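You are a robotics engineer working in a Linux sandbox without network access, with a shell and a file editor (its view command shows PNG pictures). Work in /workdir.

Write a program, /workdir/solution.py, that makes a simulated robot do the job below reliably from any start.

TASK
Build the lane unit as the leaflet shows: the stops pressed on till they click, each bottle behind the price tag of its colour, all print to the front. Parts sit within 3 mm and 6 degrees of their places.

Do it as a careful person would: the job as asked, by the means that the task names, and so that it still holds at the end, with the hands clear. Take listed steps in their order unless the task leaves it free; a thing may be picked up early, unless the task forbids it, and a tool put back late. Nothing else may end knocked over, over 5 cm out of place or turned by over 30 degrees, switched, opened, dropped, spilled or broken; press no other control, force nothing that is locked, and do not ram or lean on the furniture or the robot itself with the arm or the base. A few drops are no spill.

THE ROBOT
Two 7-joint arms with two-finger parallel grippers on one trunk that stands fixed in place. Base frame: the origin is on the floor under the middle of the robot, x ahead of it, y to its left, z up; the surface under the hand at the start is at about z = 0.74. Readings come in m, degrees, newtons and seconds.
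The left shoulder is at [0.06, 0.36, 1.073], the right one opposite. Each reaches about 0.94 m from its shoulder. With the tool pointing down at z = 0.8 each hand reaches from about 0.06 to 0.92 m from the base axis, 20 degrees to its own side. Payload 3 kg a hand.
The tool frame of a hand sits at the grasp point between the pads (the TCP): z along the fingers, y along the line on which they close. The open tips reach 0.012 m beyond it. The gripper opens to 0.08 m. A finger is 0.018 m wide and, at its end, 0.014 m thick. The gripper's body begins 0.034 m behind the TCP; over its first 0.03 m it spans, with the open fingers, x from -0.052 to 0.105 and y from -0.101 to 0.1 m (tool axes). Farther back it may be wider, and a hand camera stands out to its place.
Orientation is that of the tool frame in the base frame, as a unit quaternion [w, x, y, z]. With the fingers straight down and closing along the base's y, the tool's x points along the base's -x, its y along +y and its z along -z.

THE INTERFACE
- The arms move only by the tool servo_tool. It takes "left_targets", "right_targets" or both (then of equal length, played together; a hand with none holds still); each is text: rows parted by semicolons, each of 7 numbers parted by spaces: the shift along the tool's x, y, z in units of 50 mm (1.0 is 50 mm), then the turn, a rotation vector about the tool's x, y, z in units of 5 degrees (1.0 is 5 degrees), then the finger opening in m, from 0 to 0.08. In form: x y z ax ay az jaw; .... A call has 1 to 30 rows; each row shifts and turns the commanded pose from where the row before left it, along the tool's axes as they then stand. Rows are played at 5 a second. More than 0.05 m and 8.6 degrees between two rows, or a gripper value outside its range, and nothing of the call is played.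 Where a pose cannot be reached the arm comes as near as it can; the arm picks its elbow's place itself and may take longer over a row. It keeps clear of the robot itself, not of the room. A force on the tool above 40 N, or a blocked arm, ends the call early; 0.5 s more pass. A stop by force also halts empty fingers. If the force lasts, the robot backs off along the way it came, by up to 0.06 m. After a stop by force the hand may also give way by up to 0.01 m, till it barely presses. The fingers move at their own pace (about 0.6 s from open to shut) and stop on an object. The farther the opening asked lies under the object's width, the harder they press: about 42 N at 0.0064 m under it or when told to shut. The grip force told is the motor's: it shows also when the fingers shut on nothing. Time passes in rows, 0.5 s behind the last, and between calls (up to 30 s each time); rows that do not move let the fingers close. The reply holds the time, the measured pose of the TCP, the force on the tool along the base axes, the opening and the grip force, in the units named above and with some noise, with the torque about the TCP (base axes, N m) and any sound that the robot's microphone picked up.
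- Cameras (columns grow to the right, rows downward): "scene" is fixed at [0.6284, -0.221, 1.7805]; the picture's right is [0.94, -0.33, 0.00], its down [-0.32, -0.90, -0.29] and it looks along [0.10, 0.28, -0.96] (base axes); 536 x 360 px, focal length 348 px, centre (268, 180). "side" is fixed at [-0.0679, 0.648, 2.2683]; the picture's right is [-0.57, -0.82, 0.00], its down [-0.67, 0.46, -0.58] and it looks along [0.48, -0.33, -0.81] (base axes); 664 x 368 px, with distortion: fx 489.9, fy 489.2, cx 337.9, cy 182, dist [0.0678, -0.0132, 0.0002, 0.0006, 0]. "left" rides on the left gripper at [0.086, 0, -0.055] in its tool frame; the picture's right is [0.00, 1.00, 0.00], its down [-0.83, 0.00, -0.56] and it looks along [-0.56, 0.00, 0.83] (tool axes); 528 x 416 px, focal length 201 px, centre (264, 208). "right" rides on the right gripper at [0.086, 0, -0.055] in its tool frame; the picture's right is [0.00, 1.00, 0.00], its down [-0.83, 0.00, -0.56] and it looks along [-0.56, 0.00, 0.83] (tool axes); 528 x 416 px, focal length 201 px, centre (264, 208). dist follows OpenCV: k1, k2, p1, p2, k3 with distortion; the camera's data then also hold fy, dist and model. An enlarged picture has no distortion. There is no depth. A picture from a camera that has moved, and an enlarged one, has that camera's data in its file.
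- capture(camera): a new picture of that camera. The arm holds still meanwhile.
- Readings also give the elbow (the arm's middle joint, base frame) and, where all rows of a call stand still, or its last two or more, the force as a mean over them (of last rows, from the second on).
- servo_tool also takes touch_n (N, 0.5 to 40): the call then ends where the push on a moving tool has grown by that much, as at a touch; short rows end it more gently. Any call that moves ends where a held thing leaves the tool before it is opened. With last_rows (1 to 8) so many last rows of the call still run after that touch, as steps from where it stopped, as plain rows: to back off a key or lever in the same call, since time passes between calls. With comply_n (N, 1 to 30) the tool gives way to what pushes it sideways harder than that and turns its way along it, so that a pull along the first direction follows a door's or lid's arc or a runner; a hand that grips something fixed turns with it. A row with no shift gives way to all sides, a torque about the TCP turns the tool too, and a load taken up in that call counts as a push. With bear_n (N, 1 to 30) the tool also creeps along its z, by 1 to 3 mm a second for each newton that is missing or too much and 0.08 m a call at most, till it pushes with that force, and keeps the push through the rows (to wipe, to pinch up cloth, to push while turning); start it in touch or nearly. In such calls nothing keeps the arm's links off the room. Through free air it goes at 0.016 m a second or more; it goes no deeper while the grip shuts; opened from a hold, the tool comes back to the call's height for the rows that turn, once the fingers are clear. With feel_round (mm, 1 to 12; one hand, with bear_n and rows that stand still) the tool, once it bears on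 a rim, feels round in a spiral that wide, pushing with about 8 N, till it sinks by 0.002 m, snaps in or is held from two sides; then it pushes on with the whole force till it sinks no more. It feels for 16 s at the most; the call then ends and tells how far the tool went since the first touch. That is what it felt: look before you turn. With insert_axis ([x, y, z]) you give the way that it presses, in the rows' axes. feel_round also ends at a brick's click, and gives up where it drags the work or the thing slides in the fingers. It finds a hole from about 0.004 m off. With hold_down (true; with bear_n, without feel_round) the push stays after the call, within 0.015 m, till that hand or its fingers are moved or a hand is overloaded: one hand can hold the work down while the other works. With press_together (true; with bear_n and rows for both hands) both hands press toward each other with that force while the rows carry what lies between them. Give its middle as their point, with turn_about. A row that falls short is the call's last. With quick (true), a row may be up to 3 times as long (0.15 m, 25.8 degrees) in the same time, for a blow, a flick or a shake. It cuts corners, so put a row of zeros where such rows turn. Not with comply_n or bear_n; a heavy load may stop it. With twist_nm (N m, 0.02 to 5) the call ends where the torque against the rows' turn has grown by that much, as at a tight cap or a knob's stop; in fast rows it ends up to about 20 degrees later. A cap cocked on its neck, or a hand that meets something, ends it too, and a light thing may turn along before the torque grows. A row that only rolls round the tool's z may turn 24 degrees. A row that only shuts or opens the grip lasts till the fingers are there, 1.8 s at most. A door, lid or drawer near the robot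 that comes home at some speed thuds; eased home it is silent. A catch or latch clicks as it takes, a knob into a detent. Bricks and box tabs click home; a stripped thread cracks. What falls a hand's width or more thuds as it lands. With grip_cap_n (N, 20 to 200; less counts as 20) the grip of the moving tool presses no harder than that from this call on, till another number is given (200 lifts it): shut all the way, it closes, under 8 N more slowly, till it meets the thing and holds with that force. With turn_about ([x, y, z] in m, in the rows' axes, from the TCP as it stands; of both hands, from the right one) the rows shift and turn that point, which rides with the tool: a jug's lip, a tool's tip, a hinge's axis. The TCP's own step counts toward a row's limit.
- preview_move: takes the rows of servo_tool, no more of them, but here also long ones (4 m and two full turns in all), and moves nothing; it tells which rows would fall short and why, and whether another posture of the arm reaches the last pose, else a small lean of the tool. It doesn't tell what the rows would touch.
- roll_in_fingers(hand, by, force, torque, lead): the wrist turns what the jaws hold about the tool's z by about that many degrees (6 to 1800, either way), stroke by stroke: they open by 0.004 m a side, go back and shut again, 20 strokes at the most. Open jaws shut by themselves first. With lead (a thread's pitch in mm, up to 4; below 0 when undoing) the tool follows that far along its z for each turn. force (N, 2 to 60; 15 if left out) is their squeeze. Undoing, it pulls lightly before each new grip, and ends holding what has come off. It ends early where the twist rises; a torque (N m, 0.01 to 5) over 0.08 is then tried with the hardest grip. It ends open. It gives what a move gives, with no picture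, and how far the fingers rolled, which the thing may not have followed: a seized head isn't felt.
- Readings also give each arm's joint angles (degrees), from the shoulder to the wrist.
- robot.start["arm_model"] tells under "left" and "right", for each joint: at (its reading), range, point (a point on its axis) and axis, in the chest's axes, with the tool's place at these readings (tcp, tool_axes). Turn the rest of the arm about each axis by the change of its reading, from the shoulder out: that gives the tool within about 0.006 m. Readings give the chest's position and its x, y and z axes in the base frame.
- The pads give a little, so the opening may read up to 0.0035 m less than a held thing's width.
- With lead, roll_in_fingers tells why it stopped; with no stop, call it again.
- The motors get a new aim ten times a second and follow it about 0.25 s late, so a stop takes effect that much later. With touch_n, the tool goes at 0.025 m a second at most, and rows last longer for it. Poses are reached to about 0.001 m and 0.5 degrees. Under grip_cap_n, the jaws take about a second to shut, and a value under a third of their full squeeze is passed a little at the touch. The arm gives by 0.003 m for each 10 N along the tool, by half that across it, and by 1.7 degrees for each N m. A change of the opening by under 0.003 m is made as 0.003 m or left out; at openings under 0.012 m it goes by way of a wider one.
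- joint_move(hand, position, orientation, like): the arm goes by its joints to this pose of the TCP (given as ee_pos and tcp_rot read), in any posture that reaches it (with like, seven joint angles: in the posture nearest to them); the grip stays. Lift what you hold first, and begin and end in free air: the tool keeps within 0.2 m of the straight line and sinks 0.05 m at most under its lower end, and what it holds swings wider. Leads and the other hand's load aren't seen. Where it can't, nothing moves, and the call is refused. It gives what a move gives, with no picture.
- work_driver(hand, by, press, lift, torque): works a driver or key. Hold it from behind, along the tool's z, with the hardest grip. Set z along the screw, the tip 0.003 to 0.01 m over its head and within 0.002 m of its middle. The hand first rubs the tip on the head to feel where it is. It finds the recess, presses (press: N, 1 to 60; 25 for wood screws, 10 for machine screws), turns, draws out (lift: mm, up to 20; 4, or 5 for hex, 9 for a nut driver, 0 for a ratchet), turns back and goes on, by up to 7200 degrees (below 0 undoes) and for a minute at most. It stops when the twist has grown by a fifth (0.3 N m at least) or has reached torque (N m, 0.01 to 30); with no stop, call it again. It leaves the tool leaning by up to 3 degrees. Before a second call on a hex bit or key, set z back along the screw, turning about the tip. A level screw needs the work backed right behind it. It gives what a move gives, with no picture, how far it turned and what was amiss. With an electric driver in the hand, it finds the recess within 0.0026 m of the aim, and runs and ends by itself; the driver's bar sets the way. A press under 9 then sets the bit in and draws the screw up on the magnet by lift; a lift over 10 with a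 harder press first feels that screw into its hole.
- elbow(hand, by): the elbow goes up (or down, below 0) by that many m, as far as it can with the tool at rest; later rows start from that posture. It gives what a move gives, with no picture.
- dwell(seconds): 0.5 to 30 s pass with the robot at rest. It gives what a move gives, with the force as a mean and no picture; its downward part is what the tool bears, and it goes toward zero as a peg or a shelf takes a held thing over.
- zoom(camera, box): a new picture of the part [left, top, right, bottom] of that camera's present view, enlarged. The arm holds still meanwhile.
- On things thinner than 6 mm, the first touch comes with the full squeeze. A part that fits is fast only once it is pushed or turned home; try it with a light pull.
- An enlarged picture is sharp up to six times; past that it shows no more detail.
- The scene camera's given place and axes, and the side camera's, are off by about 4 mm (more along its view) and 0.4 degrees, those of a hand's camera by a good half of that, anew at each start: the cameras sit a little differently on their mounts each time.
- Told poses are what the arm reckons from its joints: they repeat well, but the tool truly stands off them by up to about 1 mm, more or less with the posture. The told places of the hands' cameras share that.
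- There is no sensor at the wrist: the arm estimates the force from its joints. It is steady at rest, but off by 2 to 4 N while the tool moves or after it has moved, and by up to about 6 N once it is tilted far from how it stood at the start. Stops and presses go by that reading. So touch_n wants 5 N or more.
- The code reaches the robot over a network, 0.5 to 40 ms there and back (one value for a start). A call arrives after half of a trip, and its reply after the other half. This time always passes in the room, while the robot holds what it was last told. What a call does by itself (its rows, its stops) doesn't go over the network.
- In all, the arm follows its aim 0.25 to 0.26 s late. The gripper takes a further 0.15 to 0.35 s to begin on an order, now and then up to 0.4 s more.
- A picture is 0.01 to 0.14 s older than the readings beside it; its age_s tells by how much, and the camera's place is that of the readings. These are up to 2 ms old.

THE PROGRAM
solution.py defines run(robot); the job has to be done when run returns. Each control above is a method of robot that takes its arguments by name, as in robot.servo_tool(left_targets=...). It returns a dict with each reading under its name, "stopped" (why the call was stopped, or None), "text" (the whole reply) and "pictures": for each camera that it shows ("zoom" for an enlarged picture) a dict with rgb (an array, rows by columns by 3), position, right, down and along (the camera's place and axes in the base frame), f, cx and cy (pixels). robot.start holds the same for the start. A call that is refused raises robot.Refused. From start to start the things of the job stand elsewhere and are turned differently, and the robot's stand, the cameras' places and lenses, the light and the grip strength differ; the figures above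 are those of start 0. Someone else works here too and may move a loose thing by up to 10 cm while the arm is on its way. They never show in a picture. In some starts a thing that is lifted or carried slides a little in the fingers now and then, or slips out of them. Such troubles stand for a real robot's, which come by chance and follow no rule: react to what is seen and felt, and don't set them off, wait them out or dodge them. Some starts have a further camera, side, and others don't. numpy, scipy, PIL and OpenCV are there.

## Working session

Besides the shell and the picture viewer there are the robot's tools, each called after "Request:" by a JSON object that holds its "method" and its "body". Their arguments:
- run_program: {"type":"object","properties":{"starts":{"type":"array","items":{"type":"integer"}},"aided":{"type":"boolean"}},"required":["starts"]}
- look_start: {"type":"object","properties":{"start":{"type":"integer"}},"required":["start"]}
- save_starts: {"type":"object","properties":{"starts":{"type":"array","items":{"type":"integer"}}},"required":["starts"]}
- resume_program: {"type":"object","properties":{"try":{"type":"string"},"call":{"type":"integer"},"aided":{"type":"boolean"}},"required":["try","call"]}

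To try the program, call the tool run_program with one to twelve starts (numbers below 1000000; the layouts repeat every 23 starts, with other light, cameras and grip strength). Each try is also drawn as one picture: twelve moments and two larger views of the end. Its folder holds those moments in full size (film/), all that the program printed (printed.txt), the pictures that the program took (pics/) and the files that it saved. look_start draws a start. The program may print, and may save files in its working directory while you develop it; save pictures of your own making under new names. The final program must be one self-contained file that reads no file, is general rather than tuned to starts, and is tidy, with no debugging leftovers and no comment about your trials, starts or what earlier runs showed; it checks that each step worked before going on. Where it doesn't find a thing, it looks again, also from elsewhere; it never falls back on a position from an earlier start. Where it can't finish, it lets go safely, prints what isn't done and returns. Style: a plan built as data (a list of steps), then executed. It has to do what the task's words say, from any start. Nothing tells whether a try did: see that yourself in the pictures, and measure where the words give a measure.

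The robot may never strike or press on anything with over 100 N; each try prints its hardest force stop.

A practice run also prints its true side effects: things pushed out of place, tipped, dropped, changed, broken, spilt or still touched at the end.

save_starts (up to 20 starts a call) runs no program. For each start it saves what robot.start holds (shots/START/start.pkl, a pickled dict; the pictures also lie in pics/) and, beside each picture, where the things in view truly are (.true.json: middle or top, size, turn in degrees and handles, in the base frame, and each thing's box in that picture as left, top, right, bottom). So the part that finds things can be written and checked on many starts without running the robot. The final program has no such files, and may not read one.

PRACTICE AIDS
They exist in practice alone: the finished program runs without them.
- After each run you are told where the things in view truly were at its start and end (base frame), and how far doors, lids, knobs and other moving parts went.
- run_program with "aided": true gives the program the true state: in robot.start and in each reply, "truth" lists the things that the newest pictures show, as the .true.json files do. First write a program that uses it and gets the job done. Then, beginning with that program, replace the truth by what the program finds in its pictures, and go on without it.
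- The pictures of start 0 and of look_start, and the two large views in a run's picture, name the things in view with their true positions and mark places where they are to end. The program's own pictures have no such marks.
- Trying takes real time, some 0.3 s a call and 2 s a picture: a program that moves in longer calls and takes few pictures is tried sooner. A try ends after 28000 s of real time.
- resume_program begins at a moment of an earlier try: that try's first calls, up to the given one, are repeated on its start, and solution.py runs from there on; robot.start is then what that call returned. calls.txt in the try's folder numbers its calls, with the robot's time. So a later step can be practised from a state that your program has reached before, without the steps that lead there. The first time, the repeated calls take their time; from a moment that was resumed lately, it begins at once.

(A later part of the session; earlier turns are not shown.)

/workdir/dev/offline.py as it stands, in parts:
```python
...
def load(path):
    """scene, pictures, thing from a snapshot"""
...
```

```bash
cd /workdir && cat src/c_vision.py src/d_scene.py
```

```text
# ---------------------------------------------------------------- pictures

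def camera_pose(data):
    T = shift(1000 * np.asarray(data["position"]))
    T[:3, :3] = Rotation.from_matrix(np.array([data[axis] for axis in ("right", "down", "along")]).T).as_matrix()
    return T


def tones(rgb):
    log = np.log(np.maximum(rgb, 0) + 4)
    return np.stack([log.mean(-1), log[..., 0] - log[..., 1], log[..., 2] - log[..., 1]], axis=-1)


class Picture:
    def __init__(self, data, pose, hands=(), table_tone=None):
        self.rgb = cv2.GaussianBlur(data["rgb"].astype(np.float32), (0, 0), 0.7)
        self.size = np.array(self.rgb.shape[1::-1])
        self.f, self.centre = data["f"], np.array([data["cx"], data["cy"]])
        self.pose, self.hands, self.table_tone = pose, list(hands), table_tone
        self.masks = {}

    @property
    def eye(self):
        return self.pose[:3, 3]

    def pixels(self, points):
        local = (points - self.eye) @ self.pose[:3, :3]
        return local[..., :2] / np.maximum(local[..., 2:], 1.0) * self.f + self.centre

    def grain(self, points):
        """The size of a pixel at these points."""
        return np.maximum((points - self.eye) @ self.pose[:3, 2], 1.0) / self.f

    def at_height(self, pixels, z):
        ray = np.insert((pixels - self.centre) / self.f, 2, 1.0, axis=-1) @ self.pose[:3, :3].T
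        return self.eye + ray * (z - self.eye[2]) / np.minimum(ray[..., 2:], -1e-3)

    def sample(self, image, points):
        uv = (self.pixels(points) - 0.5).astype(np.float32).reshape(len(points), -1, 2)
        values = cv2.remap(image, uv, None, cv2.INTER_LINEAR, borderMode=cv2.BORDER_REPLICATE)
        return values.reshape(points.shape[:-1] + image.shape[2:])

    def shows(self, points, others=()):
        """Which points lie in the picture with neither a hand nor one of the other things before them."""
        uv = self.pixels(points)
        seen = np.all((uv > 3) & (uv < self.size - 3), axis=1)
        blinds = [(shape, pose, 1.5) for shape, pose in self.hands] + [(t.shape, t.pose, 0.0) for t in others]
        for shape, pose, grow in blinds:
            back = inv(pose)
            eye, local = apply(back, self.eye), apply(back, points)
            ray = unit(local - eye)
            near = seen & (np.linalg.norm(np.cross(ray, shape.middle - eye), axis=1) < shape.extent + 2)
            if near.any():
                hidden = shape.hides(eye, local[near], grow)
                seen[near] = ~hidden[:, shape.gaps(eye[None])[0] > 10].any(axis=1)
        return seen

    def mask(self, colour):
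        """How well each pixel has this colour, from 0 to 1."""
        if colour not in self.masks:
            tone = tones(self.rgb) - self.table_tone
            low, high = np.array(COLOURS[colour]).T
            inside = np.minimum((tone - low) / (0.06 + 0.5 * np.abs(low)), (high - tone) / (0.06 + 0.3 * np.abs(high)))
            self.masks[colour] = np.clip(0.5 + inside.min(axis=-1), 0, 1).astype(np.float32)
        return self.masks[colour]

    def covered(self, shapes):
        """The pixels that these shapes cover."""
        mask = np.zeros(self.size[::-1], np.uint8)
        for shape, pose in shapes:
            for solid in shape.solids:
                corners = apply(pose, solid.corners)
                if np.min((corners - self.eye) @ self.pose[:3, 2]) > 10:
                    hull = cv2.convexHull(self.pixels(corners).astype(np.int32))
                    cv2.polylines(cv2.fillConvexPoly(mask, hull, 1), [hull], True, 1, 4)
        return mask > 0

    def blobs(self, thing, others):
        """Middles and areas of the patches of a thing's colour that no hand or other thing accounts for."""
        mask = ((self.mask(thing.colour) > 0.5) & ~self.covered(self.hands + bodies(others))).astype(np.uint8)
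        mask = cv2.morphologyEx(mask, cv2.MORPH_OPEN, np.ones((2, 2), np.uint8))
        _, _, stats, middles = cv2.connectedComponentsWithStats(cv2.dilate(mask, np.ones((3, 3), np.uint8)))
        return middles[1:], stats[1:, cv2.CC_STAT_AREA]

    def evidence(self, thing, others):
        """How much each pixel speaks for (up to 1) or against (down to -1) the thing being there."""
        gain = 2 * self.mask(thing.colour) - 1
        gain[self.covered(bodies(t for t in others if t.kind not in (BASE, LEAFLET))) & (gain < 0)] *= 0.4
        gain[self.covered(bodies(t for t in others if t.kind is LEAFLET)) & (gain > 0)] *= 0.6
        gain[self.covered(self.hands + bodies(t for t in others if t.colour == thing.colour))] = 0
        gain[[0, -1]], gain[:, [0, -1]] = 0, 0
        return gain


def outline(picture, thing, pose, others=(), outer=False):
    """A thing's visible contour: points, normals, directions and the length that each point stands for."""
    shape, eye = thing.shape, apply(inv(pose), picture.eye)
    index, points, normals = shape.contour(eye)
    keep = picture.shows(apply(pose, points), others) & (points[:, 2] > thing.sunk - 1)
    if outer:
        beyond = points + 1.5 * normals
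        keep &= shape.printed[index] | ~shape.hides(eye, 2 * beyond - eye).any(axis=1)
        if thing.kind is BOTTLE:
            keep &= shape.owner[index] == 0
    R = pose[:3, :3].T
    return apply(pose, points[keep]), normals[keep] @ R, shape.tangents[index[keep]] @ R, shape.span[index[keep]]


def likeness(pictures, thing, pose, others=(), shifts=np.zeros((1, 3)), margin=0.0):
    """For each shift of the pose, the length of contour with the thing's colour only inside; and the whole length."""
    matched, length = np.zeros(len(shifts)), 0.0
    for picture in pictures:
        points, normals, _, spans = outline(picture, thing, pose, others, outer=True)
        if len(points):
            step = np.maximum(1.2 * picture.grain(points), max(margin, 1.0))[:, None] * normals
            mask, points = picture.mask(thing.colour), points + shifts[:, None]
            matched += (picture.sample(mask, points - step) - picture.sample(mask, points + step)) @ spans
            length += spans.sum()
    return matched, length


def search(pictures, thing, poses, shifts, others=(), margin=0.0):
    """Each pose at its best shift, with its evidence; the best first."""
    trials = []
    for pose in poses:
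        matched, length = likeness(pictures, thing, pose, others, shifts, margin)
        trials.append((matched.max() - 0.15 * length, shift(shifts[matched.argmax()]) @ pose))
    return sorted(trials, key=lambda trial: -trial[0])


def tumble(pictures, gains, kind, places):
    """Poses in any attitude near these places, by how much evidence their silhouettes cover; the best first."""
    random, shape = np.random.default_rng(0), kind.shape
    points, normals = (values[kind.plain()][:200] for values in shape.skin)

    def rated(R, middles):
        middles[:, 2] = np.maximum(middles[:, 2], TABLE - (R[:, 2] @ (shape.corners - shape.middle).T).min(1))
        spots, outward = (points - shape.middle) @ R.mT + middles[:, None], normals @ R.mT
        facing = [np.einsum("nkd,nd->nk", outward, unit(picture.eye - middles)) for picture in pictures]
        return np.sum([p.sample(gain, spots) for p, gain in zip(pictures, gains)] * np.maximum(facing, 0), axis=(0, 2))

    R, middles = Rotation.random(2000, rng=random).as_matrix(), random.choice(places, 2000)
    scores = rated(R, middles)
    for count, rounds, size in ((2000, 3, 25), (600, 12, 15), (200, 30, 8), (60, 60, 3)):
        R, middles, scores = (values[np.argsort(-scores)[:count]] for values in (R, middles, scores))
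        for _ in range(rounds):
            steps = random.normal(0, size, (count, 6)) * random.random((count, 1))
            turned = Rotation.from_rotvec(steps[:, :3], degrees=True).as_matrix() @ R
            moved = middles + steps[:, 3:] * shape.extent / 80
            better = (new := rated(turned, moved)) > scores
            R[better], middles[better], scores[better] = turned[better], moved[better], new[better]
    return [shift(middles[k]) @ turn(Rotation.from_matrix(R[k]).as_rotvec(degrees=True)) @ shift(-shape.middle)
            for k in np.argsort(-scores)]


def grid(reach, step, a=X, b=Y):
    line = np.arange(-reach, reach + step / 2, step)
    return np.array([u * a + v * b for u, v in product(line, line)])


def edge_offsets(picture, points, normals, tangents, reach, strength, image):
    """How far along each normal the clearest edge lies, and how clear it is."""
    step = 0.5 * picture.grain(points)
    count = int(np.clip(reach / np.median(step), 3, 60))
    ticks = np.arange(-count - 2, count + 3)
    along = np.array([-2, 0, 2])[:, None] * (step[:, None] * tangents)[:, None, None]
    across = ticks[:, None, None] * (step[:, None] * normals)[:, None, None]
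    profile = picture.sample(image, points[:, None, None] + across + along).mean(axis=2)
    slope, trust = strength(profile[:, :-2], profile[:, 2:])
    before, here, after = slope[:, :-2], slope[:, 1:-1], slope[:, 2:]
    peaks = np.where((here >= before) & (here > after) & (here > 0), (slope * trust)[:, 1:-1], 0.0)
    pick = np.arange(len(points)), np.argmax(peaks * np.exp(-2 * (ticks[2:-2] / count) ** 2), axis=1)
    fine = 0.5 * (before - after)[pick] / np.minimum((before - 2 * here + after)[pick], -1e-6)
    return (ticks[2:-2][pick[1]] + np.clip(fine, -1, 1)) * step, peaks[pick]


def thing_edges(picture, thing, others, reach, rough):
    """Contour points, their normals, the offsets of the edges seen there, how clear those are, and lengths."""
    points, normals, tangents, spans = outline(picture, thing, thing.pose, others, outer=rough)
    if not len(points):
        return points, normals, spans, spans, spans

    def strength(inner, outer):
        fall = inner - outer
        if rough:
            return 6 * fall[..., 3], 1.0
        expected = ((tones(inner[..., :3]) - tones(outer[..., :3])) @ thing.kind.contrast > 0) | (fall[..., 3] > 0.1)
        return np.linalg.norm(fall[..., :3], axis=-1) / 8, np.where(expected, 1.0, 0.2)

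    image = np.dstack([picture.rgb, picture.mask(thing.colour)])
    offsets, clear = edge_offsets(picture, points, normals, tangents, reach, strength, image)
    return points, normals, offsets, np.clip(clear - 0.2, 0, 1), spans


def edge_support(pictures, thing, others):
    """How much of a thing's contour lies on edges in the pictures; and how much of it is in view."""
    matched, length = 0.0, 0.0
    for picture in pictures:
        points, _, offsets, clear, spans = thing_edges(picture, thing, others, 1.5, False)
        matched += np.sum(spans * clear * np.exp(-(offsets / (0.4 + 0.6 * picture.grain(points))) ** 2))
        length += spans.sum()
    return np.array([matched, length])


def support(pictures, thing, others):
    """The same by edges and by colour."""
    matched, length = likeness(pictures, thing, thing.pose, others)
    return (edge_support(pictures, thing, others) + [matched[0], length]) / 2


class Freedom:
    """Lets the pose of a thing or picture move about a hinge frame, by about so many mm and degrees."""

    def __init__(self, item, hinge, sigma, riders=()):
        self.item, self.hinge, self.sigma, self.riders = item, hinge, np.array(sigma, float), riders
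        self.start, self.change = item.pose, np.zeros(6)

    def rates(self, points, normals):
        normals = normals @ self.hinge[:3, :3]
        return np.hstack([normals, np.radians(np.cross(apply(inv(self.hinge), points), normals))])

    def move(self, change):
        self.change = change
        self.item.pose = self.hinge @ shift(change[:3]) @ turn(change[3:]) @ inv(self.hinge) @ self.start
        for rider in self.riders:
            rider.pose = self.item.pose @ rider.seat


def adjust(freedoms, rates, offsets, weights, scale):
    """One robust least-squares step of all freedoms."""
    prior = np.concatenate([f.sigma for f in freedoms]) ** -2.0
    now = np.concatenate([f.change for f in freedoms])
    step = np.zeros(len(now))
    for widen in (3, 2, 1.5, 1, 1):
        weighted = rates.T * (weights / (1 + ((offsets - rates @ step) / (scale * widen)) ** 2) ** 2)
        step = np.linalg.solve(weighted @ rates + np.diag(prior), weighted @ offsets - prior * now)
    for freedom, change in zip(freedoms, (now + step).reshape(-1, 6)):
        freedom.move(change)


def fit(freedoms, pictures, scene, reaches=(2.0, 1.2, 0.8), rough=False):
    """Moves things and cameras till the things' contours lie on the edges in the pictures."""
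    things = [(f, thing) for f in freedoms if isinstance(f.item, Thing) for thing in (f.item, *f.riders)]
    for reach in reaches:
        rows = []
        for (own, thing), picture in product(things, pictures):
            others = [t for t in scene if t is not thing]
            points, normals, offsets, clear, spans = thing_edges(picture, thing, others, reach, rough)
            weights = clear * spans / 6 / (0.15 + 0.4 * picture.grain(points)) ** 2
            rates = [f.rates(points, normals) * (int(f is own) - int(f.item is picture)) for f in freedoms]
            rows.append(np.column_stack([*rates, offsets, weights, reach / 2 + 0.4 * picture.grain(points)]))
        rows = np.vstack(rows)
        adjust(freedoms, rows[:, :-3], *rows[:, -3:].T)


def calibrate(picture, opening):
    """Corrects a hand camera's pose in its tool frame by the fingers that it sees."""
    points, tangents, light = finger_lines(opening)
    signed = light.any(axis=1)
    freedom = Freedom(picture, picture.pose, (1.5, 1.5, 3.0, 0.25, 0.25, 0.25))

    def strength(inner, outer):
        rise = (outer - inner).mean(axis=-1)
        return np.where(signed[:, None], rise, np.abs(rise)), 1.0

    for reach in (6, 4, 3, 2, 1, 0.6, 0.5):
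        normals = unit(np.cross(tangents, points - picture.eye))
        normals *= np.where(np.sum(normals * light, axis=1) < 0, -1, 1)[:, None]
        offsets, clear = edge_offsets(picture, points, normals, tangents, reach, strength, picture.rgb)
        weights = np.clip(clear / 4 - 0.3, 0, 1) / max(0.12, reach / 6) ** 2
        adjust([freedom], -freedom.rates(points, normals), offsets, weights, reach / 2)
    return np.mean((np.abs(offsets) < 0.2) & (weights > 0))


# ---------------------------------------------------------------- what stands where

def on_table(shape, pose, height=0.0):
    return raised(pose, TABLE + height - apply(pose, shape.corners)[:, 2].min())


def near_places(place):
    """A part's place, and how it may stand there if it is not quite home."""
    return [place @ fault for fault in (np.eye(4), shift(5 * Z), shift(10 * Z), turn(Y, 3.5), turn(Y, -3.5))]


def in_place(part, place):
    return (part.pose is not None and angle(part.pose, place) < (2 if part.kind is BOARD else 5)
            and np.all(np.abs(apply(part.pose - place, part.shape.middle)) < (4, 3, 3)))


def freedom_of(thing, slack):
    """A resting thing may only slide and spin; any other may move every way."""
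    held_back = 0.02 if thing.resting else slack
    return Freedom(thing, shift(thing.middle), (slack, slack, held_back, held_back, held_back, slack))


class Scene:
    """The things on the table, as the pictures have shown them."""

    def __init__(self):
        self.base, self.leaflet = Thing(BASE, "slate"), Thing(LEAFLET, "white")
        self.parts = [Thing(BOARD, "teal"), Thing(FENCE, "pale blue"),
                      *(Thing(kind, colour) for kind in (BOTTLE, TAG) for colour in ("orange", "yellow", "green")),
                      *(Thing(STOP, "black") for _ in LANES), *(Thing(DIVIDER, "white") for _ in SLOTS)]
        self.racks = {}
        self.top = np.zeros((0, 2), np.float32)

    def known(self, *but):
        for part in self.parts:
            if part.seat is not None:
                part.pose = None if self.base.pose is None else self.base.pose @ part.seat
        things = (self.base, self.leaflet, *self.racks.values(), *self.parts)
        return [thing for thing in things if thing.pose is not None and thing not in but]

    def obstacles(self, *but):
        return bodies(self.known(*but))

    def note_racks(self):
        self.racks |= {part: Thing(part.kind.holder, "table", part.pose) for part in self.parts if part.sunk}

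    def find_top(self, picture):
        """Adds what a picture shows of the table top to its outline."""
        spots = grid(900, 10) + [300, 0, TABLE]
        bare = picture.shows(spots) & (picture.sample(picture.mask("table"), spots) > 0.5)
        side = round(np.sqrt(len(spots)))
        bare = cv2.morphologyEx(bare.reshape(side, side).astype(np.uint8), cv2.MORPH_OPEN, np.ones((3, 3), np.uint8))
        patches = cv2.connectedComponents(bare)[1].ravel()
        if patches.any():
            largest = spots[patches == 1 + np.bincount(patches)[1:].argmax(), :2].astype(np.float32)
            self.top = cv2.convexHull(np.vstack([self.top, largest]))[:, 0]

    def margin(self, where):
        """How far a place lies from the edge of the table."""
        return cv2.pointPolygonTest(self.top, (float(where[0]), float(where[1])), True) if len(self.top) else 0.0

    def find_leaflet(self, pictures):
        behind = self.base.pose[:3, 3] + 230 * X
        poses = [shift(behind + y * Y) @ turn(Z, yaw) for y, yaw in product((-200, 0, 200), range(-36, 37, 4))]
        score, pose = search(pictures, self.leaflet, poses, grid(144, 12), self.known(self.leaflet), 9)[0]
        if score > 100:
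            self.leaflet.pose = pose
            fit([freedom_of(self.leaflet, 10)], pictures, self.known(), (12, 8, 5), rough=True)

    def seeds(self, thing, pictures, others):
        """Places on the table where a patch of the right colour and size is unaccounted for."""
        sides = np.sort(thing.shape.high - thing.shape.low)
        found = []
        for picture in pictures:
            for pixel, area in zip(*picture.blobs(thing, others)):
                where = picture.at_height(pixel, TABLE + min(thing.shape.middle[2], 75))
                area = area * picture.grain(where) ** 2
                if 0.4 * min(sides[0], 26) * sides[1] < area < 4 * sides[1] * sides[2] and self.margin(where) > 0:
                    found.append((area, where))
        return [where for _, where in sorted(found, key=lambda item: -item[0])[:6]]

    def standing(self, thing, pictures, others):
        """Likely poses of a thing that rests as it comes."""
        shape, trials = thing.shape, []
        reach = 12 + shape.extent / 4
        step = max(2.5, reach / 8)
        for where, rest in product(self.seeds(thing, pictures, others), (np.eye(4), *thing.kind.rests)):
            poses = [on_table(shape, shift(where) @ turn(Z, yaw) @ rest @ shift(-shape.middle),
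                              RACK_FLOOR if thing.sunk else 0) for yaw in range(-90, 270, 10)]
            trials += search(pictures, thing, poses, grid(reach, step), others, 0.5 * step)
        return distinct((pose for _, pose in sorted(trials, key=lambda trial: -trial[0])), 6)

    def fallen(self, thing, pictures, others):
        """Likely poses, in any attitude, of a part around the place where it was lost."""
        gains = [picture.evidence(thing, others) for picture in pictures]
        ground = [spot for spot in grid(300, 6) + [*thing.was[:2, 3], TABLE] if self.margin(spot) > 0]
        spots = np.reshape(ground, (-1, 1, 3)) + np.outer(np.arange(2, 50 + thing.shape.extent / 2, 6), Z)
        votes = sum(picture.sample(gain, spots) for picture, gain in zip(pictures, gains))
        if votes.max() < 0.5:
            return []
        return distinct(tumble(pictures, gains, thing.kind, spots[votes > 0.7 * votes.max()]), 6)

    def judge(self, thing, pictures, pose, rough):
        """Fits a thing from this pose on; gives the merit of the result, and that pose."""
        thing.pose = pose
        others = self.known(thing)
        if rough:
            fit([freedom_of(thing, 10)], pictures, others, (6, 4, 2.5), rough=True)
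        fit([freedom_of(thing, 3)], pictures, others, (2.5, 2.0, 1.2, 0.8))
        matched, length = support(pictures, thing, self.known(thing))
        gap = min(clearance(thing.shape, thing.pose, self.obstacles(thing)), thing.corners[:, 2].min() - TABLE)
        doubt = 0.35 - 0.05 * (thing.resting + (not rough)) + 0.03 * max(abs(gap) - 2, 0) * (not thing.sunk)
        return (matched - doubt * length if length > 2.5 * thing.shape.extent else -np.inf), thing.pose

    def share(self, thing, pictures):
        """How much of a thing's visible contour the pictures bear out."""
        matched, length = support(pictures, thing, self.known(thing))
        return matched / max(length, 1)

    def find(self, thing, pictures, hints=()):
        """Looks for a thing at the hints and all over the pictures; tells how well they bear out the best place."""
        before, thing.pose, rack = thing.pose, None, self.racks.get(thing)
        thing.sunk = thing.kind.rack if rack is None and thing.was is None else 0.0
        others = self.known(thing)
        guesses = self.standing(thing, pictures, others)
        if thing.was is not None and thing.kind.grips:
            guesses += [thing.was, *self.fallen(thing, pictures, others)]
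        trials = [self.judge(thing, pictures, pose, True) for pose in guesses]
        hints = [pose for pose in (*hints, before, rack and rack.pose) if pose is not None]
        for _, pose in trials:
            flat = on_table(thing.shape, levelled(pose))
            if not thing.sunk and angle(pose, flat) < 12:
                hints.append(shift(apply(pose - flat, thing.shape.middle) * [1, 1, 0]) @ flat)
        trials += [self.judge(thing, pictures, pose, False) for pose in hints]
        merit, thing.pose = max(trials, key=lambda trial: trial[0], default=(0, None))
        if merit <= 0:
            thing.pose = None
            thing.lose()
            return 0.0
        if before is None or angle(before, thing.pose) > 30:
            thing.faced = False
        self.face(thing, pictures, next(pose for pose in (before, thing.was, np.eye(4)) if pose is not None))
        return self.share(thing, pictures)

    def seek(self, thing, pictures, expected):
        """Looks further for a thing that shows badly where it is expected; another place has to be clear."""
        thing.pose = thing.was = expected
        if self.find(thing, pictures) < 0.6 and thing.pose is not None and distance(thing.pose, expected) > 6:
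            thing.pose = expected
            thing.lose()

    def check(self, thing, pictures):
        """Makes sure that a thing in view is where it was, or finds where it is now."""
        before = thing.pose
        merit, thing.pose = max((self.judge(thing, pictures, before, rough) for rough in (False, True)),
                                key=lambda trial: trial[0])
        if merit == -np.inf:
            thing.pose = before
        elif self.share(thing, pictures) < 0.45:
            self.seek(thing, pictures, before)
        else:
            self.face(thing, pictures, before)
            self.note_racks()

    def face(self, thing, pictures, like):
        """Tells by its print and cap which way round a part is; in doubt, it is like this pose."""
        kind, others = thing.kind, self.known(thing)
        if thing.faced:
            return
        points, normals = kind.shape.skin
        spots, outward, agreement = apply(thing.pose, points), normals @ thing.pose[:3, :3].T, 0.0
        for picture in pictures:
            facing = np.sum(outward * unit(picture.eye - spots), axis=1)
            seen = picture.shows(spots, others) & (facing > 0.2) & (points[:, 2] > thing.sunk)
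            agreement += (picture.sample(picture.mask(thing.colour), spots) - 0.8) * facing * seen
        turns = [turn_about(kind.shape.middle, 180 * axis) for axis in (0 * Z, *kind.twins)
                 if axis[2] or not axis.any() or thing.was is not None]
        scores = np.array([agreement @ kind.plain(turned) for turned in turns])
        likely = [thing.pose @ turned for turned, score in zip(turns, scores) if score > scores.max() - 4]
        thing.pose = min(likely, key=lambda pose: angle(pose, like))
        thing.faced = len(likely) == 1 or not any(kind.label)

    def register(self, pictures):
        """Fits the base with its parts to the pictures, and the second camera to the first; gives these freedoms."""
        base, cameras, trials = self.base, [picture.pose for picture in pictures], []
        riders = [part for part in self.parts if part.seat is not None and part.kind is not BOTTLE]
        expected = on_table(base.shape, levelled(base.pose))
        for offset in sorted(grid(5, 5), key=np.linalg.norm):
            base.pose = shift(offset) @ expected
            freedoms = [Freedom(base, shift(base.middle), (2, 2, 0.7, 0.1, 0.1, 1), riders)]
            for picture, picture.pose, slack in zip(pictures, cameras, (0.1, 1.0)):
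                freedoms.append(Freedom(picture, picture.tool, (slack, slack, slack, 0.2, 0.2, 0.2)))
            fit(freedoms, pictures, self.known(), (3.0, 2.0, 1.5, 1.0))
            matched, length = sum(edge_support(pictures, thing, self.known(thing)) for thing in (base, *riders))
            trials.append((matched / max(length, 300) - 0.08 * offset.any(), freedoms))
            if trials[0][0] > 0.52:
                break
        share, freedoms = max(trials, key=lambda trial: trial[0])
        for freedom in freedoms:
            freedom.move(freedom.change * (share > 0.4))
        return freedoms if share > 0.4 else None

    def in_hand(self, thing, pictures, freedoms=()):
        """Fits a held part, which may have slid between the pads."""
        tool, expected, others = pictures[0].tool, thing.pose, self.known(thing)
        pivots = [tool @ turn(Y, pivot) @ inv(tool) @ expected for pivot in range(-30, 31, 5)]
        slid = search(pictures, thing, pivots, grid(20, 2, tool[:3, 0], tool[:3, 2]), others)
        trials = []
        for thing.pose, bonus in ((expected, 0.08), (expected, 0.0), (slid[0][1], 0.0), (slid[1][1], 0.0)):
            if not bonus:
                fit([Freedom(thing, tool, thing.kind.play)], pictures, others, (4, 2.5), rough=True)
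            fit([Freedom(thing, tool, thing.kind.play)], pictures, others, (2.5, 1.5, 1.0))
            matched, length = support(pictures, thing, others)
            trials.append((matched - (0.3 - bonus) * length, thing.pose))
        thing.pose = max(trials, key=lambda trial: trial[0])[1]
        self.face(thing, pictures, expected)
        fit([*freedoms, Freedom(thing, tool, thing.kind.play)], pictures, self.known(), (1.0, 0.7, 0.6))

    def sits(self, part, pictures):
        """Tells whether a part that was built in is in its place; one that stands high or leans is loose again."""
        seat, place, trials = part.seat, self.base.pose @ part.seat, []
        if support(pictures, part, self.known(part))[1] < 2.5 * part.shape.extent:
            return True
        part.seat = None
        for rank, pose in enumerate(near_places(place)):
            self.judge(part, pictures, pose, False)
            trials.append((self.share(part, pictures) - 0.12 * bool(rank), part.pose))
        share, part.pose = max(trials, key=lambda trial: trial[0])
        if share < 0.36:
            self.seek(part, pictures, place)
        if in_place(part, place):
            part.seat = seat
        return part.seat is not None
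```

```bash
cd /workdir && cat dev/hooks.py dev/build.py dev/resume.py dev/sum dev/lg /tmp/ed.py dev/offline.py dev/plan_test.py; ls runs | tail -30
```

```text
# ================= dev hooks
import time as _time, traceback as _tb, pickle as _pk
_LOG=[None]; _T0=_time.time(); _N=[0]; _CELL=[None]
_NAMES={BASE:'base',STOP:'stop',DIVIDER:'divider',TAG:'tag',FENCE:'fence',BOARD:'board',BOTTLE:'bottle',LEAFLET:'leaflet'}
def log(*a):
    if _LOG[0] is None: _LOG[0]=open('log.txt','w')
    print(f'[{_N[0]}]',*a,file=_LOG[0],flush=True)
def _f(v,n=1): return '('+' '.join(f'{x:.{n}f}' for x in np.ravel(v))+')'
def _p(T): return 'None' if T is None else _f(T[:3,3])+_f(rotvec(T))
class _Robot:
    def __init__(s,r): s._r=r; s.start=r.start; s.Refused=r.Refused; s.truth={}
    def __getattr__(s,n):
        def f(**k):
            _N[0]+=1
            r=getattr(s._r,n)(**k)
            if 'truth' in r: s.truth=r['truth']
            if n=='servo_tool':
                h='left' if 'left_targets' in k else 'right'
                ex=[l for l in r['text'].split('\n') if l and not l.split(':')[0].endswith(('ee_pos','tcp_rot','force','torque','opening','angles','elbow','position','axes','time',"tool's z of"))]
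                opt={a:b for a,b in k.items() if not a.endswith('targets') and a!='insert_axis'}
                log('   ',h[0],f"t={r['time']}",k[h+'_targets'].count(';')+1,opt or '',_f(np.array(r[h+'_ee_pos'])*1000),'F',_f(r[h+'_ft_force']),'op',round(r[h+'_opening']*1000,1),' | '.join(x.split('; the commanded')[0].replace('the force on the tool changed by as much as was asked','TOUCH') for x in ex))
            return r
        return f
def _draw(p,things):
    im=np.clip(255*(p.rgb/255)**0.75,0,255).astype(np.uint8); im=cv2.resize(im,None,fx=1.5,fy=1.5,interpolation=cv2.INTER_CUBIC)
    for t in things:
        P,n,T,sp=outline(p,t,t.pose,[o for o in things if o is not t])
        for q,d,l in zip(P,T,sp):
            u=p.pixels(np.array([q-d*l*.2,q+d*l*.2]))*1.5-.5
            cv2.line(im,tuple((u[0]*16).astype(int)),tuple((u[1]*16).astype(int)),(255,0,255),1,cv2.LINE_AA,4)
    return im[::-1,::-1]
def _save(tag,pics):
    ims=[_draw(p,_CELL[0].scene.known()) for p in pics]
    cv2.imwrite(f'o{_N[0]:03d}_{tag}.jpg',np.ascontiguousarray(np.hstack(ims)[...,::-1]),[1,88])
def _wrap(cls,name,after=None,before=None):
    o=getattr(cls,name)
    def f(self,*a,**k):
        c=before(self,*a,**k) if before else None
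        r=o(self,*a,**k)
        if after: after(self,r,c,*a,**k)
        return r
    setattr(cls,name,f)
def _nm(t): return _NAMES[t.kind]+'/'+t.colour
def _scene(S):
    al=[S.base,S.leaflet]+S.parts
    return dict(things=[(t.pose,t.seat,t.sunk,t.faced,t.was) for t in al],top=S.top,racks={al.index(t):r.pose for t,r in S.racks.items()})
def _snap(S,pics):
    return _scene(S)|dict(pics=[dict(n=p.n,pose=p.pose,tool=p.tool,tone=p.table_tone,hands=p.hs) for p in pics])
def _dump(tag,S,pics,thing=None):
    d=_snap(S,pics); d['thing']=None if thing is None else ([S.base,S.leaflet]+S.parts).index(thing)
    _pk.dump(d,open(f's{_N[0]:03d}_{tag}.pkl','wb'))
def _lk(s,r,c,*a): r.n=_N[0]; r.hs=[(round(x.opening),x.pose) for x in (s,s.other)]
_wrap(Arm,'look',_lk)
_wrap(Arm,'calibrate',lambda s,r,c:log('calib',s.name,r,_p(inv(MOUNT)@s.mount)))
_wrap(Cell,'__init__',lambda s,r,c,*a:_CELL.__setitem__(0,s))
def _sup(S,t,pics):
    if t.pose is None: return 'LOST'
    m,l=support(pics,t,S.known(t)); a,b=edge_support(pics,t,S.known(t)); return f'sup {m/max(l,1):.2f} e {a/max(b,1):.2f} len {l/t.shape.extent:.1f}'
def _tru(t):
    tr=_CELL[0].arms[0].robot.truth
    c=[x for x in (tr.get('things',[]) if isinstance(tr,dict) else tr) if _NAMES[t.kind] in x['name']]
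    if not c or t.pose is None: return ''
    x=min(c,key=lambda x:np.linalg.norm(np.array(x['centre'])*1000-t.middle))
    return f"TRUTH d{_f(t.middle-np.array(x['centre'])*1000)} yaw {x.get('yaw')} tilt {x.get('tilt')}"
def _fi(s,r,c,t,p,h=()):
    log('find',_nm(t),_sup(s,t,p),_p(t.pose),'' if t.faced else 'UNFACED','' if t.pose is None or t.resting else 'ODD',f'{_time.time()-c:.0f}s',_tru(t) if t.was is not None else '')
    if t.was is not None and p: _save('find',p)
_wrap(Scene,"find",_fi,lambda s,t,p,h=():(_dump('find',s,p,t),_time.time())[1])
_wrap(Scene,'find_leaflet',lambda s,r,c,p:log('leaflet',_p(s.leaflet.pose)))
_wrap(Cell,'look_for',lambda s,r,c,t,p=():_save('survey',p) if len(t)>3 and p else None)
_wrap(Scene,'check',lambda s,r,c,t,p:(log('check',_nm(t),_sup(s,t,p),'moved',_p(None if t.pose is None else inv(c)@t.pose),_tru(t)),_save('check',p)),lambda s,t,p:(_dump('check',s,p,t),t.pose)[1])
_wrap(Scene,'register',lambda s,r,c,p:log('register',bool(r),_sup(s,s.base,p),_p(s.base.pose),[_f(f.change,2) for f in (r or [])[1:]][1:],_tru(s.base)),lambda s,p:_dump('reg',s,p,next((a.load for a in _CELL[0].arms if a.load),None)))
_wrap(Scene,'in_hand',lambda s,r,c,t,p,f=():(log('in_hand',_nm(t),_sup(s,t,p),'slid',_p(inv(p[0].tool)@t.pose@inv(c)@p[0].tool),'on base',_p(inv(s.base.pose)@t.pose),'' if t.faced else 'UNFACED'),_save('hand',p)),lambda s,t,p,f=():(f or _dump('hand',s,p,t),t.pose)[1])
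_wrap(Scene,'sits',lambda s,r,c,t,p:(log('sits',_nm(t),r,c,'->',_sup(s,t,p) if not r else '',_p(None if t.pose is None else inv(s.base.pose)@t.pose),_tru(t)),r or _save('sits',p)),lambda s,t,p:(_dump('sits'+str(s.parts.index(t)),s,p,t),s.known(),_sup(s,t,p))[2])
def _ds(m):
    if m is None: return 'NONE'
    g=m.grasp.pose; q=lambda S:'-' if S is None else f"lean{np.degrees(np.arccos(min(1,-S.tool(g)[2,2]))):.0f} r{m.arm.posture(S.tool(g))[1]:.0f} q{m.arm.posture(S.tool(g))[2]:.0f}"+(f' askew{S.askew}' if S.askew else '')
    return f"{m.arm.name} {m.price:.0f} {_f(g[:3,3],0)} w{m.grasp.width} {q(m.start)} -> {q(m.end)} "+('final' if m.final else f'PASS {_f(m.passed.pose[:3,3],0)} w{m.passed.width}' if m.passed else 'via')
_wrap(Planner,'route',lambda s,r,c,t,g:log('ROUTE',_nm(t),_ds(r),f'{_time.time()-c:.0f}s'),lambda *a:_time.time())
_wrap(Arm,'can_follow',lambda s,r,c,p:r or log('preview refused',s.name,len(p),_p(p[-1])))
def _fl(s,r,c,*a,**k):
    S=_CELL[0].scene
    if s.load and S.base.pose is not None: log('  felt',r,'part on base',_p(inv(S.base.pose)@s.load.pose),'from',c)
_wrap(Arm,'feel',_fl,lambda s,*a,**k:_p(inv(_CELL[0].scene.base.pose)@s.load.pose) if s.load and _CELL[0].scene.base.pose is not None else None)
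_PLAN=[None]
def _state():
    c=_CELL[0]; S=c.scene; al=[S.base,S.leaflet]+S.parts; st=c.arms[0].robot.start
    st={k:st[k] for k in ('arm_model','chest position')}|dict(pictures={a.name:{k:(v if k!='rgb' else np.shape(v)) for k,v in st['pictures'][a.name].items()} for a in c.arms})
    return _scene(S)|dict(start=st,n=_N[0],
      arms=[dict(mount=a.mount,told_mount=a.told_mount,table_tone=a.table_tone,jaw=a.jaw,grip=a.grip,width=a.width,load=a.load and al.index(a.load)) for a in c.arms])
def _restore(c,plan,d):
    S=c.scene; al=[S.base,S.leaflet]+S.parts; S.top=d['top']
    S.racks={al[k]:Thing(al[k].kind.holder,'table',T) for k,T in d['racks'].items()}
    for t,v in zip(al,d['things']):
        t.pose,t.seat,t.sunk,t.faced,t.was=v
        if t.seat is not None: t.seat=next(s.seat for s in plan if np.allclose(s.seat,t.seat))
    for a,v in zip(c.arms,d['arms']):
        a.__dict__.update(v); a.load=a.load and al[a.load]
    _N[0]=d['n']
_mp=make_plan
def make_plan():
    _PLAN[0]=_mp(); return _PLAN[0]
_do=Cell.install
def _install(cell,thing,seat):
    _pk.dump(_state(),open(f'state{_N[0]:03d}.pkl','wb'))
    log('=====',next(s.name for s in _PLAN[0] if s.seat is seat),f'{_time.time()-_T0:.0f}s')
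    try: return _do(cell,thing,seat)
    except Trouble as e:
        log('TROUBLE',e); raise
Cell.install=_install
_STATE=None
_sv=Cell.survey
def _survey(s):
    if _STATE is None: return _sv(s)
    _restore(s,_PLAN[0],_STATE)
Cell.survey=_survey
_run=run
def run(robot):
    r=_Robot(robot)
    if _STATE:
        r.start=dict(r.start)|_STATE['start']
        for v in r.start['pictures'].values(): v['rgb']=np.zeros(v['rgb'],np.uint8)
    try: _run(r)
    except Exception:
        log(_tb.format_exc()); print(_tb.format_exc()[-700:])
    log('END',f'{_time.time()-_T0:.0f}s')
import glob,sys
parts=[open(f).read() for f in sorted(glob.glob('/workdir/src/[a-z]_*.py'))]
src=''.join(parts)
open('/workdir/dev/prog.py','w').write(src)
if len(sys.argv)>1:
    extra=''.join(open(f).read() for f in sys.argv[1:] if f!='final')
    open('/workdir/solution.py','w').write(src+extra)
print(len(src.split('\n')),'lines')
import sys,base64,subprocess
d=open(sys.argv[1],'rb').read()
open('/tmp/_res.py','w').write(f"import base64\n_STATE=_pk.loads(base64.b64decode({base64.b64encode(d)!r}))\n")
subprocess.run(['python3','/workdir/dev/build.py','/workdir/dev/hooks.py','/tmp/_res.py',*sys.argv[2:]])
#!/bin/bash
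# sum PREFIX: troubles and endings of the runs
for d in /workdir/runs/$1*; do
  echo "## $(basename $d) $(tail -1 $d/log.txt) $(grep -o 't=[0-9]*' $d/log.txt | tail -1) :: $(tail -1 $d/printed.txt | cut -c1-150)"
  awk '/=====/{s=$3" "$4" "$5} /TROUBLE|Traceback|Error/{print "   ",s,"|",$0} /feel_round/{n++} END{if(n)print "    feel_round x" n}' $d/log.txt | cut -c1-150
done
#!/bin/bash
# lg RUN [from to]: log without plain moves, or the full log between two calls
d=$(ls -d /workdir/runs/$1* | head -1)
if [ -z "$2" ]; then grep -v '^\[[0-9]*\]     [lr] t=' $d/log.txt | cut -c1-${W:-190}
else awk -v a=$2 -v b=$3 '{n=substr($1,2)+0} n>=a && n<=b' $d/log.txt | sed 's/stopped in row \([0-9]*\) ([a-z]* hand): the force on the tool changed.*as fa[^|]*/TOUCH\1/' | cut -c1-${W:-260}; fi
def sub(f,a,b,n=1):
    f='/workdir/src/'+f+'.py'
    s=open(f).read(); assert s.count(a)==n,(f,a,s.count(a)); open(f,'w').write(s.replace(a,b))
def cut(f,start,end,new):
    f='/workdir/src/'+f+'.py'
    s=open(f).read(); i=s.index(start); j=s.index(end,i) if end else len(s); open(f,'w').write(s[:i]+new+s[j:])
import sys,pickle,time,json; sys.path.insert(0,'/workdir/dev')
from prog import *
import prog
a=np.radians(34.22)
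MOUNT=shift(86,0,-55); MOUNT[:3,:3]=np.array([[0,1,0],[-np.cos(a),0,-np.sin(a)],[-np.sin(a),0,np.cos(a)]]).T
def draw(p,things,S=2,col=(255,0,255),gamma=0.8,rot=True):
    im=cv2.resize(np.clip(255*(p.rgb/255)**gamma,0,255).astype(np.uint8),None,fx=S,fy=S,interpolation=cv2.INTER_CUBIC)
    for t in things:
        if t.pose is None: continue
        P,n,T,sp=outline(p,t,t.pose,[o for o in things if o is not t and o.pose is not None])
        if not len(P): continue
        for q,d,l in zip(P,T,sp):
            u=p.pixels(np.array([q-d*l*.25,q+d*l*.25]))*S-.5
            cv2.line(im,tuple((u[0]*16).astype(int)),tuple((u[1]*16).astype(int)),col,1,cv2.LINE_AA,4)
    return im[::-1,::-1] if rot else im
def sheet(ims,cols,out='/tmp/m.png'):
    h=max(i.shape[0] for i in ims); w=max(i.shape[1] for i in ims)
    ims=[np.pad(i,((0,h-i.shape[0]),(0,w-i.shape[1]),(0,0))) for i in ims]
    while len(ims)%cols: ims.append(ims[0]*0)
    cv2.imwrite(out,np.ascontiguousarray(np.vstack([np.hstack(ims[i:i+cols]) for i in range(0,len(ims),cols)])[...,::-1]))
NAMES={BASE:'base',STOP:'stop',DIVIDER:'divider',TAG:'tag',FENCE:'fence',BOARD:'board',BOTTLE:'bottle',LEAFLET:'leaflet'}
def yaw_of(T): return np.degrees(np.arctan2(-T[0,1],T[1,1]))
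def err(t,truth):
    if t.pose is None: return 'NONE'
    c=[x for x in truth if NAMES[t.kind] in x['name']]
    if not c: return f'{t.pose[:3,3].round(0)} yaw {yaw_of(t.pose):.1f}'
    x=min(c,key=lambda x:np.linalg.norm(np.array(x['centre'])*1000-t.middle))
    d=t.middle-np.array(x['centre'])*1000; dy=(yaw_of(t.pose)-x['yaw']-90+180)%360-180
    return f"{d.round(1)} "+(f"dyaw {dy:.1f}" if not x['tilt'] else f"lying up={t.pose[2,2]:.0f}")

import glob as _g
from PIL import Image as _I
def load(path):
    """scene, pictures, thing from a snapshot"""
    d=pickle.load(open(path,'rb')); folder=path.rsplit('/',1)[0]
    S=Scene(); al=[S.base,S.leaflet]+S.parts; S.top=d['top']
    for t,v in zip(al,d['things']): t.pose,t.seat,t.sunk,t.faced,t.was=(*v,None)[:5]
    S.racks={al[k]:Thing(al[k].kind.holder,'table',T) for k,T in d.get('racks',{}).items()}
    pics=[]
    for p in d['pics']:
        calls=[int(l.split()[0]) for l in open(folder+'/calls.txt') if l.split()[-1] in ('zoom','capture')]
        files=sorted((x for x in _g.glob(folder+'/pics/*.png') if '/000_' not in x),key=lambda x:int(x.rsplit('/',1)[1].split('_')[0]))
        f=files[calls.index(p['n'])-len(calls)]
        j=json.load(open(f[:-4]+'.json')); j['rgb']=np.array(_I.open(f).convert('RGB'))
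        q=Picture(j,p['pose'],[(hand_shape(o),T) for o,T in p['hands']],p['tone']); q.tool=p['tool']; pics.append(q)
    return S,pics,None if d['thing'] is None else al[d['thing']]
def f_(v,n=1): return '('+' '.join(f'{x:.{n}f}' for x in np.ravel(v))+')'
def p_(T): return 'None' if T is None else f_(T[:3,3])+f_(rotvec(T))
import sys; sys.path.insert(0,'/workdir/dev')
from offline import *
import glob
class R: pass
def scene_of(i):
    th={}
    for f in glob.glob(f'/workdir/shots/{i}/pics/*.true.json'):
        for t in json.load(open(f))['things']: th[(t['name'],tuple(t['centre']))]=t
    r=R(); r.start=pickle.load(open(f'/workdir/shots/{i}/start.pkl','rb'))
    S=Scene(); S.top=np.array([[540,-550],[1200,-550],[1200,650],[540,650]],np.float32)
    free=[S.base]+S.parts
    for t in th.values():
        k=[k for k,n in NAMES.items() if n in t['name'] or (n=='base' and 'unit base' in t['name'])]
        if not k: continue
        p=next(p for p in free if p.kind is k[0]); free.remove(p)
        p.sunk=p.kind.rack; p.faced=True
        p.pose=on_table(p.shape,shift(np.array(t['centre'])*1000)@turn(Z,t['yaw']+90)@(turn(Y,-90) if t['tilt'] else np.eye(4))@shift(-p.shape.middle),6*bool(p.sunk))
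    by=next((p.pose[1,3]-280 for p in S.parts if p.kind in(BOARD,FENCE) and p.pose is not None),None)
    if S.base.pose is None: S.base.pose=shift(765,by,740)
    by=S.base.pose[1,3]
    for k,xy in ((BOARD,[(868,280)]),(FENCE,[(802,280)]),(DIVIDER,[(665,202+45*j) for j in range(4)]),(TAG,[(745,-360),(745,-285),(745,-210)])):
        for p,(x,y) in zip([p for p in S.parts if p.kind is k],xy): p.pose,p.sunk,p.faced=shift(x,by+y,746),k.rack,True
    S.note_racks()
    arms=[Arm(r,'left'),Arm(r,'right')]; arms[0].other,arms[1].other=arms[::-1]
    return S,arms
SEQ=[(STOP,shift(8.6,y,14)) for y in LANES.values()]+[(DIVIDER,shift(13.2,y,14)) for y in list(SLOTS.values())[::-1]]+[(TAG,shift(-67,y,14)) for y in (56,-56,0)]+[(FENCE,shift(-41,0,14))]+[(BOTTLE,shift(-21,y,14)) for y in (56,-56,0)]+[(BOARD,shift(67.5,0,14))]
def desc(m):
    if m is None: return 'NONE'
    g=m.grasp.pose; q=lambda S:'-' if S is None else f"lean{np.degrees(np.arccos(min(1,-S.tool(g)[2,2]))):.0f} r{m.arm.posture(S.tool(g))[1]:.0f} q{m.arm.posture(S.tool(g))[2]:.0f}"+(f' askew{S.askew}' if S.askew else '')
    return f"{m.arm.name[0]} {m.price:.0f} {f_(g[:3,3],0)} w{m.grasp.width} {q(m.start)} -> {q(m.end)} "+('final' if m.final else f'PASS {f_(m.passed.pose[:3,3],0)} w{m.passed.width}' if m.passed else 'via')
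def play(P,t,seat,verbose):
    out=[]
    for leg in range(4):
        t0=time.time(); m=P.route(t,Stand(P.scene.base.pose@seat,(20,12) if t.kind is BOARD else (8,5)))
        if verbose: print(NAMES[t.kind],desc(m),f'{time.time()-t0:.1f}s')
        out.append('NONE' if not m else f"{m.arm.name[0]}{m.price:.0f}"+('' if m.final else '~' if m.passed else '>'))
        for a in P.arms: a.load=None
        if not m or m.final: break
        t.pose,t.sunk=m.end.pose,0
        if m.passed: o=m.arm.other; o.load,o.grip,o.width=t,inv(m.passed.pose),m.passed.width
        else: t.pose=on_table(t.shape,levelled(t.pose))
    for a in P.arms: a.load=None
    return ''.join(out)
if __name__=='__main__':
  verbose=len(sys.argv)<4
  for i in map(int,sys.argv[1:]):
    S,arms=scene_of(i); P=Planner(S,arms); print('==',i,S.base.pose[1,3],end=' ' if not verbose else '\n'); T0=time.time()
    for kind,seat in SEQ:
        c=[p for p in S.parts if p.kind is kind and p.seat is None and p.pose is not None]
        if not c: print('?',end=' '); continue
        r=play(P,c[0],seat,verbose)
        if not verbose: print(NAMES[kind][:2]+':'+r,end=' ')
        c[0].seat=seat; c[0].sunk=0
    print(f'{time.time()-T0:.0f}s')
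012_start2
012_start3
012_start4
012_start5
012_start6
013_start1
014_start14
014_start3
015_start0
015_start1
015_start14
015_start2
015_start5
015_start6
016_start6
017_start1
018_start10
018_start11
018_start13
018_start15
018_start16
018_start17
018_start18
018_start19
018_start20
018_start7
018_start8
018_start9
019_start13
020_start11
```

```bash
cd /workdir && cat runs/019_start13/printed.txt | cut -c1-400 | head -60; echo; cat runs/020_start11/printed.txt | cut -c1-300 | head -70; python3 - <<'E'
import pickle,numpy as np
np.set_printoptions(precision=3,suppress=True)
s=pickle.load(open('shots/3/start.pkl','rb'))
print(s.keys())
for h in ('left','right'):
    m=s['arm_model'][h]
    for k,v in m.items(): print(h,k,v)
E
```

```text
left [-18.3, 3.2, 30.4, 137.4, 60.1, 24.9, -95.6] [0.1569, 0.3481, 1.3849] [0.594, 0.2361, 0.968]
right [156.5, -66.2, -123.3, 81.6, -57.9, 64.1, -46.7] [0.3689, -0.4188, 1.159] [0.7458, -0.1592, 0.8229]
right hand would fall short: row 2, 3 (row 2: joint 1 at its end (1 is at the shoulder); short by 0.071 m and 0.0 degrees; another posture of the arm reaches the last pose)
0.1 [162.1, -59.5, -133.7, 82.6, -46.7, 58.4, -50.7] [0.3651, -0.396, 1.1839] None
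right hand would fall short: row 2, 3 (row 2: joint 1 at its end (1 is at the shoulder); short by 0.071 m and 0.0 degrees; another posture of the arm reaches the last pose)
0.2 [162.1, -59.5, -133.7, 82.5, -46.7, 58.4, -50.6] [0.3651, -0.396, 1.1839] None
right hand would fall short: row 2, 3 (row 2: joint 1 at its end (1 is at the shoulder); short by 0.071 m and 0.0 degrees; another posture of the arm reaches the last pose)
Traceback (most recent call last):
  File "solution.py", line 1845, in run
    r=robot.joint_move(hand='right',position=r['right_ee_pos'],orientation=r['right_tcp_rot'],like=[5,-5,5,130,0,55,10]); print(r['text']); pv()
Refused: it found no way there; nothing moved

c 0.00 tilt 0.01 held foot 67.1 lean 0.4 z 14.1 | 12.0 c -0.50 foot 67.1 lean 0.2 z 14.0
c 0.50 tilt 0.03 held foot 66.9 lean 0.9 z 13.8 | 12.0 c 0.50 foot 67.8 lean 2.0 z 14.0
c 1.30 tilt 0.21 held foot 66.5 lean 1.0 z 13.8 | 12.0 c 1.80 foot 67.4 lean 2.5 z 13.9
c -0.80 tilt 0.01 held foot 67.3 lean 0.0 z 13.8 | 12.0 c -0.80 foot 67.5 lean -1.7 z 13.9
c -1.90 tilt -0.09 held foot 67.1 lean -0.3 z 13.9 | 12.0 c -1.90 foot 67.4 lean -2.0 z 13.9
c 0.40 tilt 0.16 held foot 67.1 lean 0.6 z 14.0 | 12.0 c 0.40 foot 67.9 lean 2.0 z 13.9
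c 1.20 tilt 0.15 held foot 66.8 lean 0.9 z 14.0 | 12.0 c 2.10 foot 67.8 lean 0.2 z 13.8
c -0.10 tilt -0.17 held foot 66.7 lean 0.5 z 13.9 | 6.0 c -0.10 foot 67.5 lean 0.3 z 13.8 | 12.0 c -0.10 foot 67.5 lean 0.3 z 13.9
c 0.40 tilt -0.17 held foot 67.6 lean 0.3 z 13.9 | 6.0 c 1.10 foot 67.2 lean 0.5 z 13.9 | 12.0 c 1.10 foot 67.5 lean 2.4 z 13.9
c 1.30 tilt 0.09 held foot 67.2 lean 1.0 z 13.8 | 6.0 c 2.30 foot 67.3 lean 1.0 z 13.9 | 12.0 c 2.30 foot 67.3 lean 2.9 z 13.9
c -1.00 tilt 0.01 held foot 67.0 lean 0.0 z 14.0 | 6.0 c -1.00 foot 67.4 lean 0.2 z 13.9 | 12.0 c -1.00 foot 67.3 lean 0.2 z 13.9
Not done: back board.
dict_keys(['stopped', 'text', 'time', 'left_ee_pos', 'left_tcp_rot', 'left_ft_force', 'left_wrist_torque', 'left_opening', 'left_grip_force', 'left_joint angles', 'left_elbow', 'right_ee_pos', 'right_tcp_rot', 'right_ft_force', 'right_wrist_torque', 'right_opening', 'right_grip_force', 'right_joint angles', 'right_elbow', 'chest position', 'chest axes', 'pictures', 'arm_model'])
left at [2.81, -8.11, -0.89, 129.51, -0.11, 58.59, 1.93]
left range [[-164.0, 164.0], [-99.0, 99.0], [-164.0, 164.0], [6.0, 174.0], [-164.0, 164.0], [-33.0, 179.0], [-209.0, 119.0]]
left point [[0.06, 0.36, 0.0], [0.06, 0.36, 0.0], [0.0155, 0.3622, 0.3128], [0.0971, 0.3595, 0.3245], [0.4676, 0.3467, 0.1948], [0.4676, 0.3467, 0.1948], [0.5556, 0.3436, 0.0879]]
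left axis [[0.0, 0.0, -1.0], [0.049, 0.9988, 0.0], [0.141, -0.0069, -0.99], [0.0336, 0.9994, -0.0022], [-0.8531, 0.0298, 0.521], [0.0346, 0.9994, -0.0005], [-0.0002, 0.0005, 1.0]]
left slides [False, False, False, False, False, False, False]
left tcp [0.5556, 0.3436, -0.0121]
left tool_axes [[-1.0, 0.0009, -0.0002], [0.0009, 1.0, -0.0005], [0.0002, -0.0005, -1.0]]
right at [14.65, 0.65, 4.44, 128.55, -0.04, 50.75, 19.15]
right range [[-164.0, 164.0], [-99.0, 99.0], [-164.0, 164.0], [6.0, 174.0], [-164.0, 164.0], [-33.0, 179.0], [-209.0, 119.0]]
right point [[0.06, -0.36, 0.0], [0.06, -0.36, 0.0], [0.0635, -0.3591, 0.316], [0.1414, -0.3321, 0.315], [0.4719, -0.2176, 0.1363], [0.4719, -0.2176, 0.1363], [0.5551, -0.1887, 0.0294]]
right axis [[0.0, 0.0, 1.0], [-0.2529, 0.9675, 0.0], [0.011, 0.0029, 0.9999], [-0.3271, 0.945, 0.0009], [0.7322, 0.254, -0.632], [-0.3275, 0.9449, 0.0004], [0.0008, 0.0007, -1.0]]
right slides [False, False, False, False, False, False, False]
right tcp [0.5552, -0.1886, -0.0706]
right tool_axes [[-1.0, 0.0005, -0.0008], [0.0005, 1.0, 0.0007], [0.0008, 0.0007, -1.0]]
```

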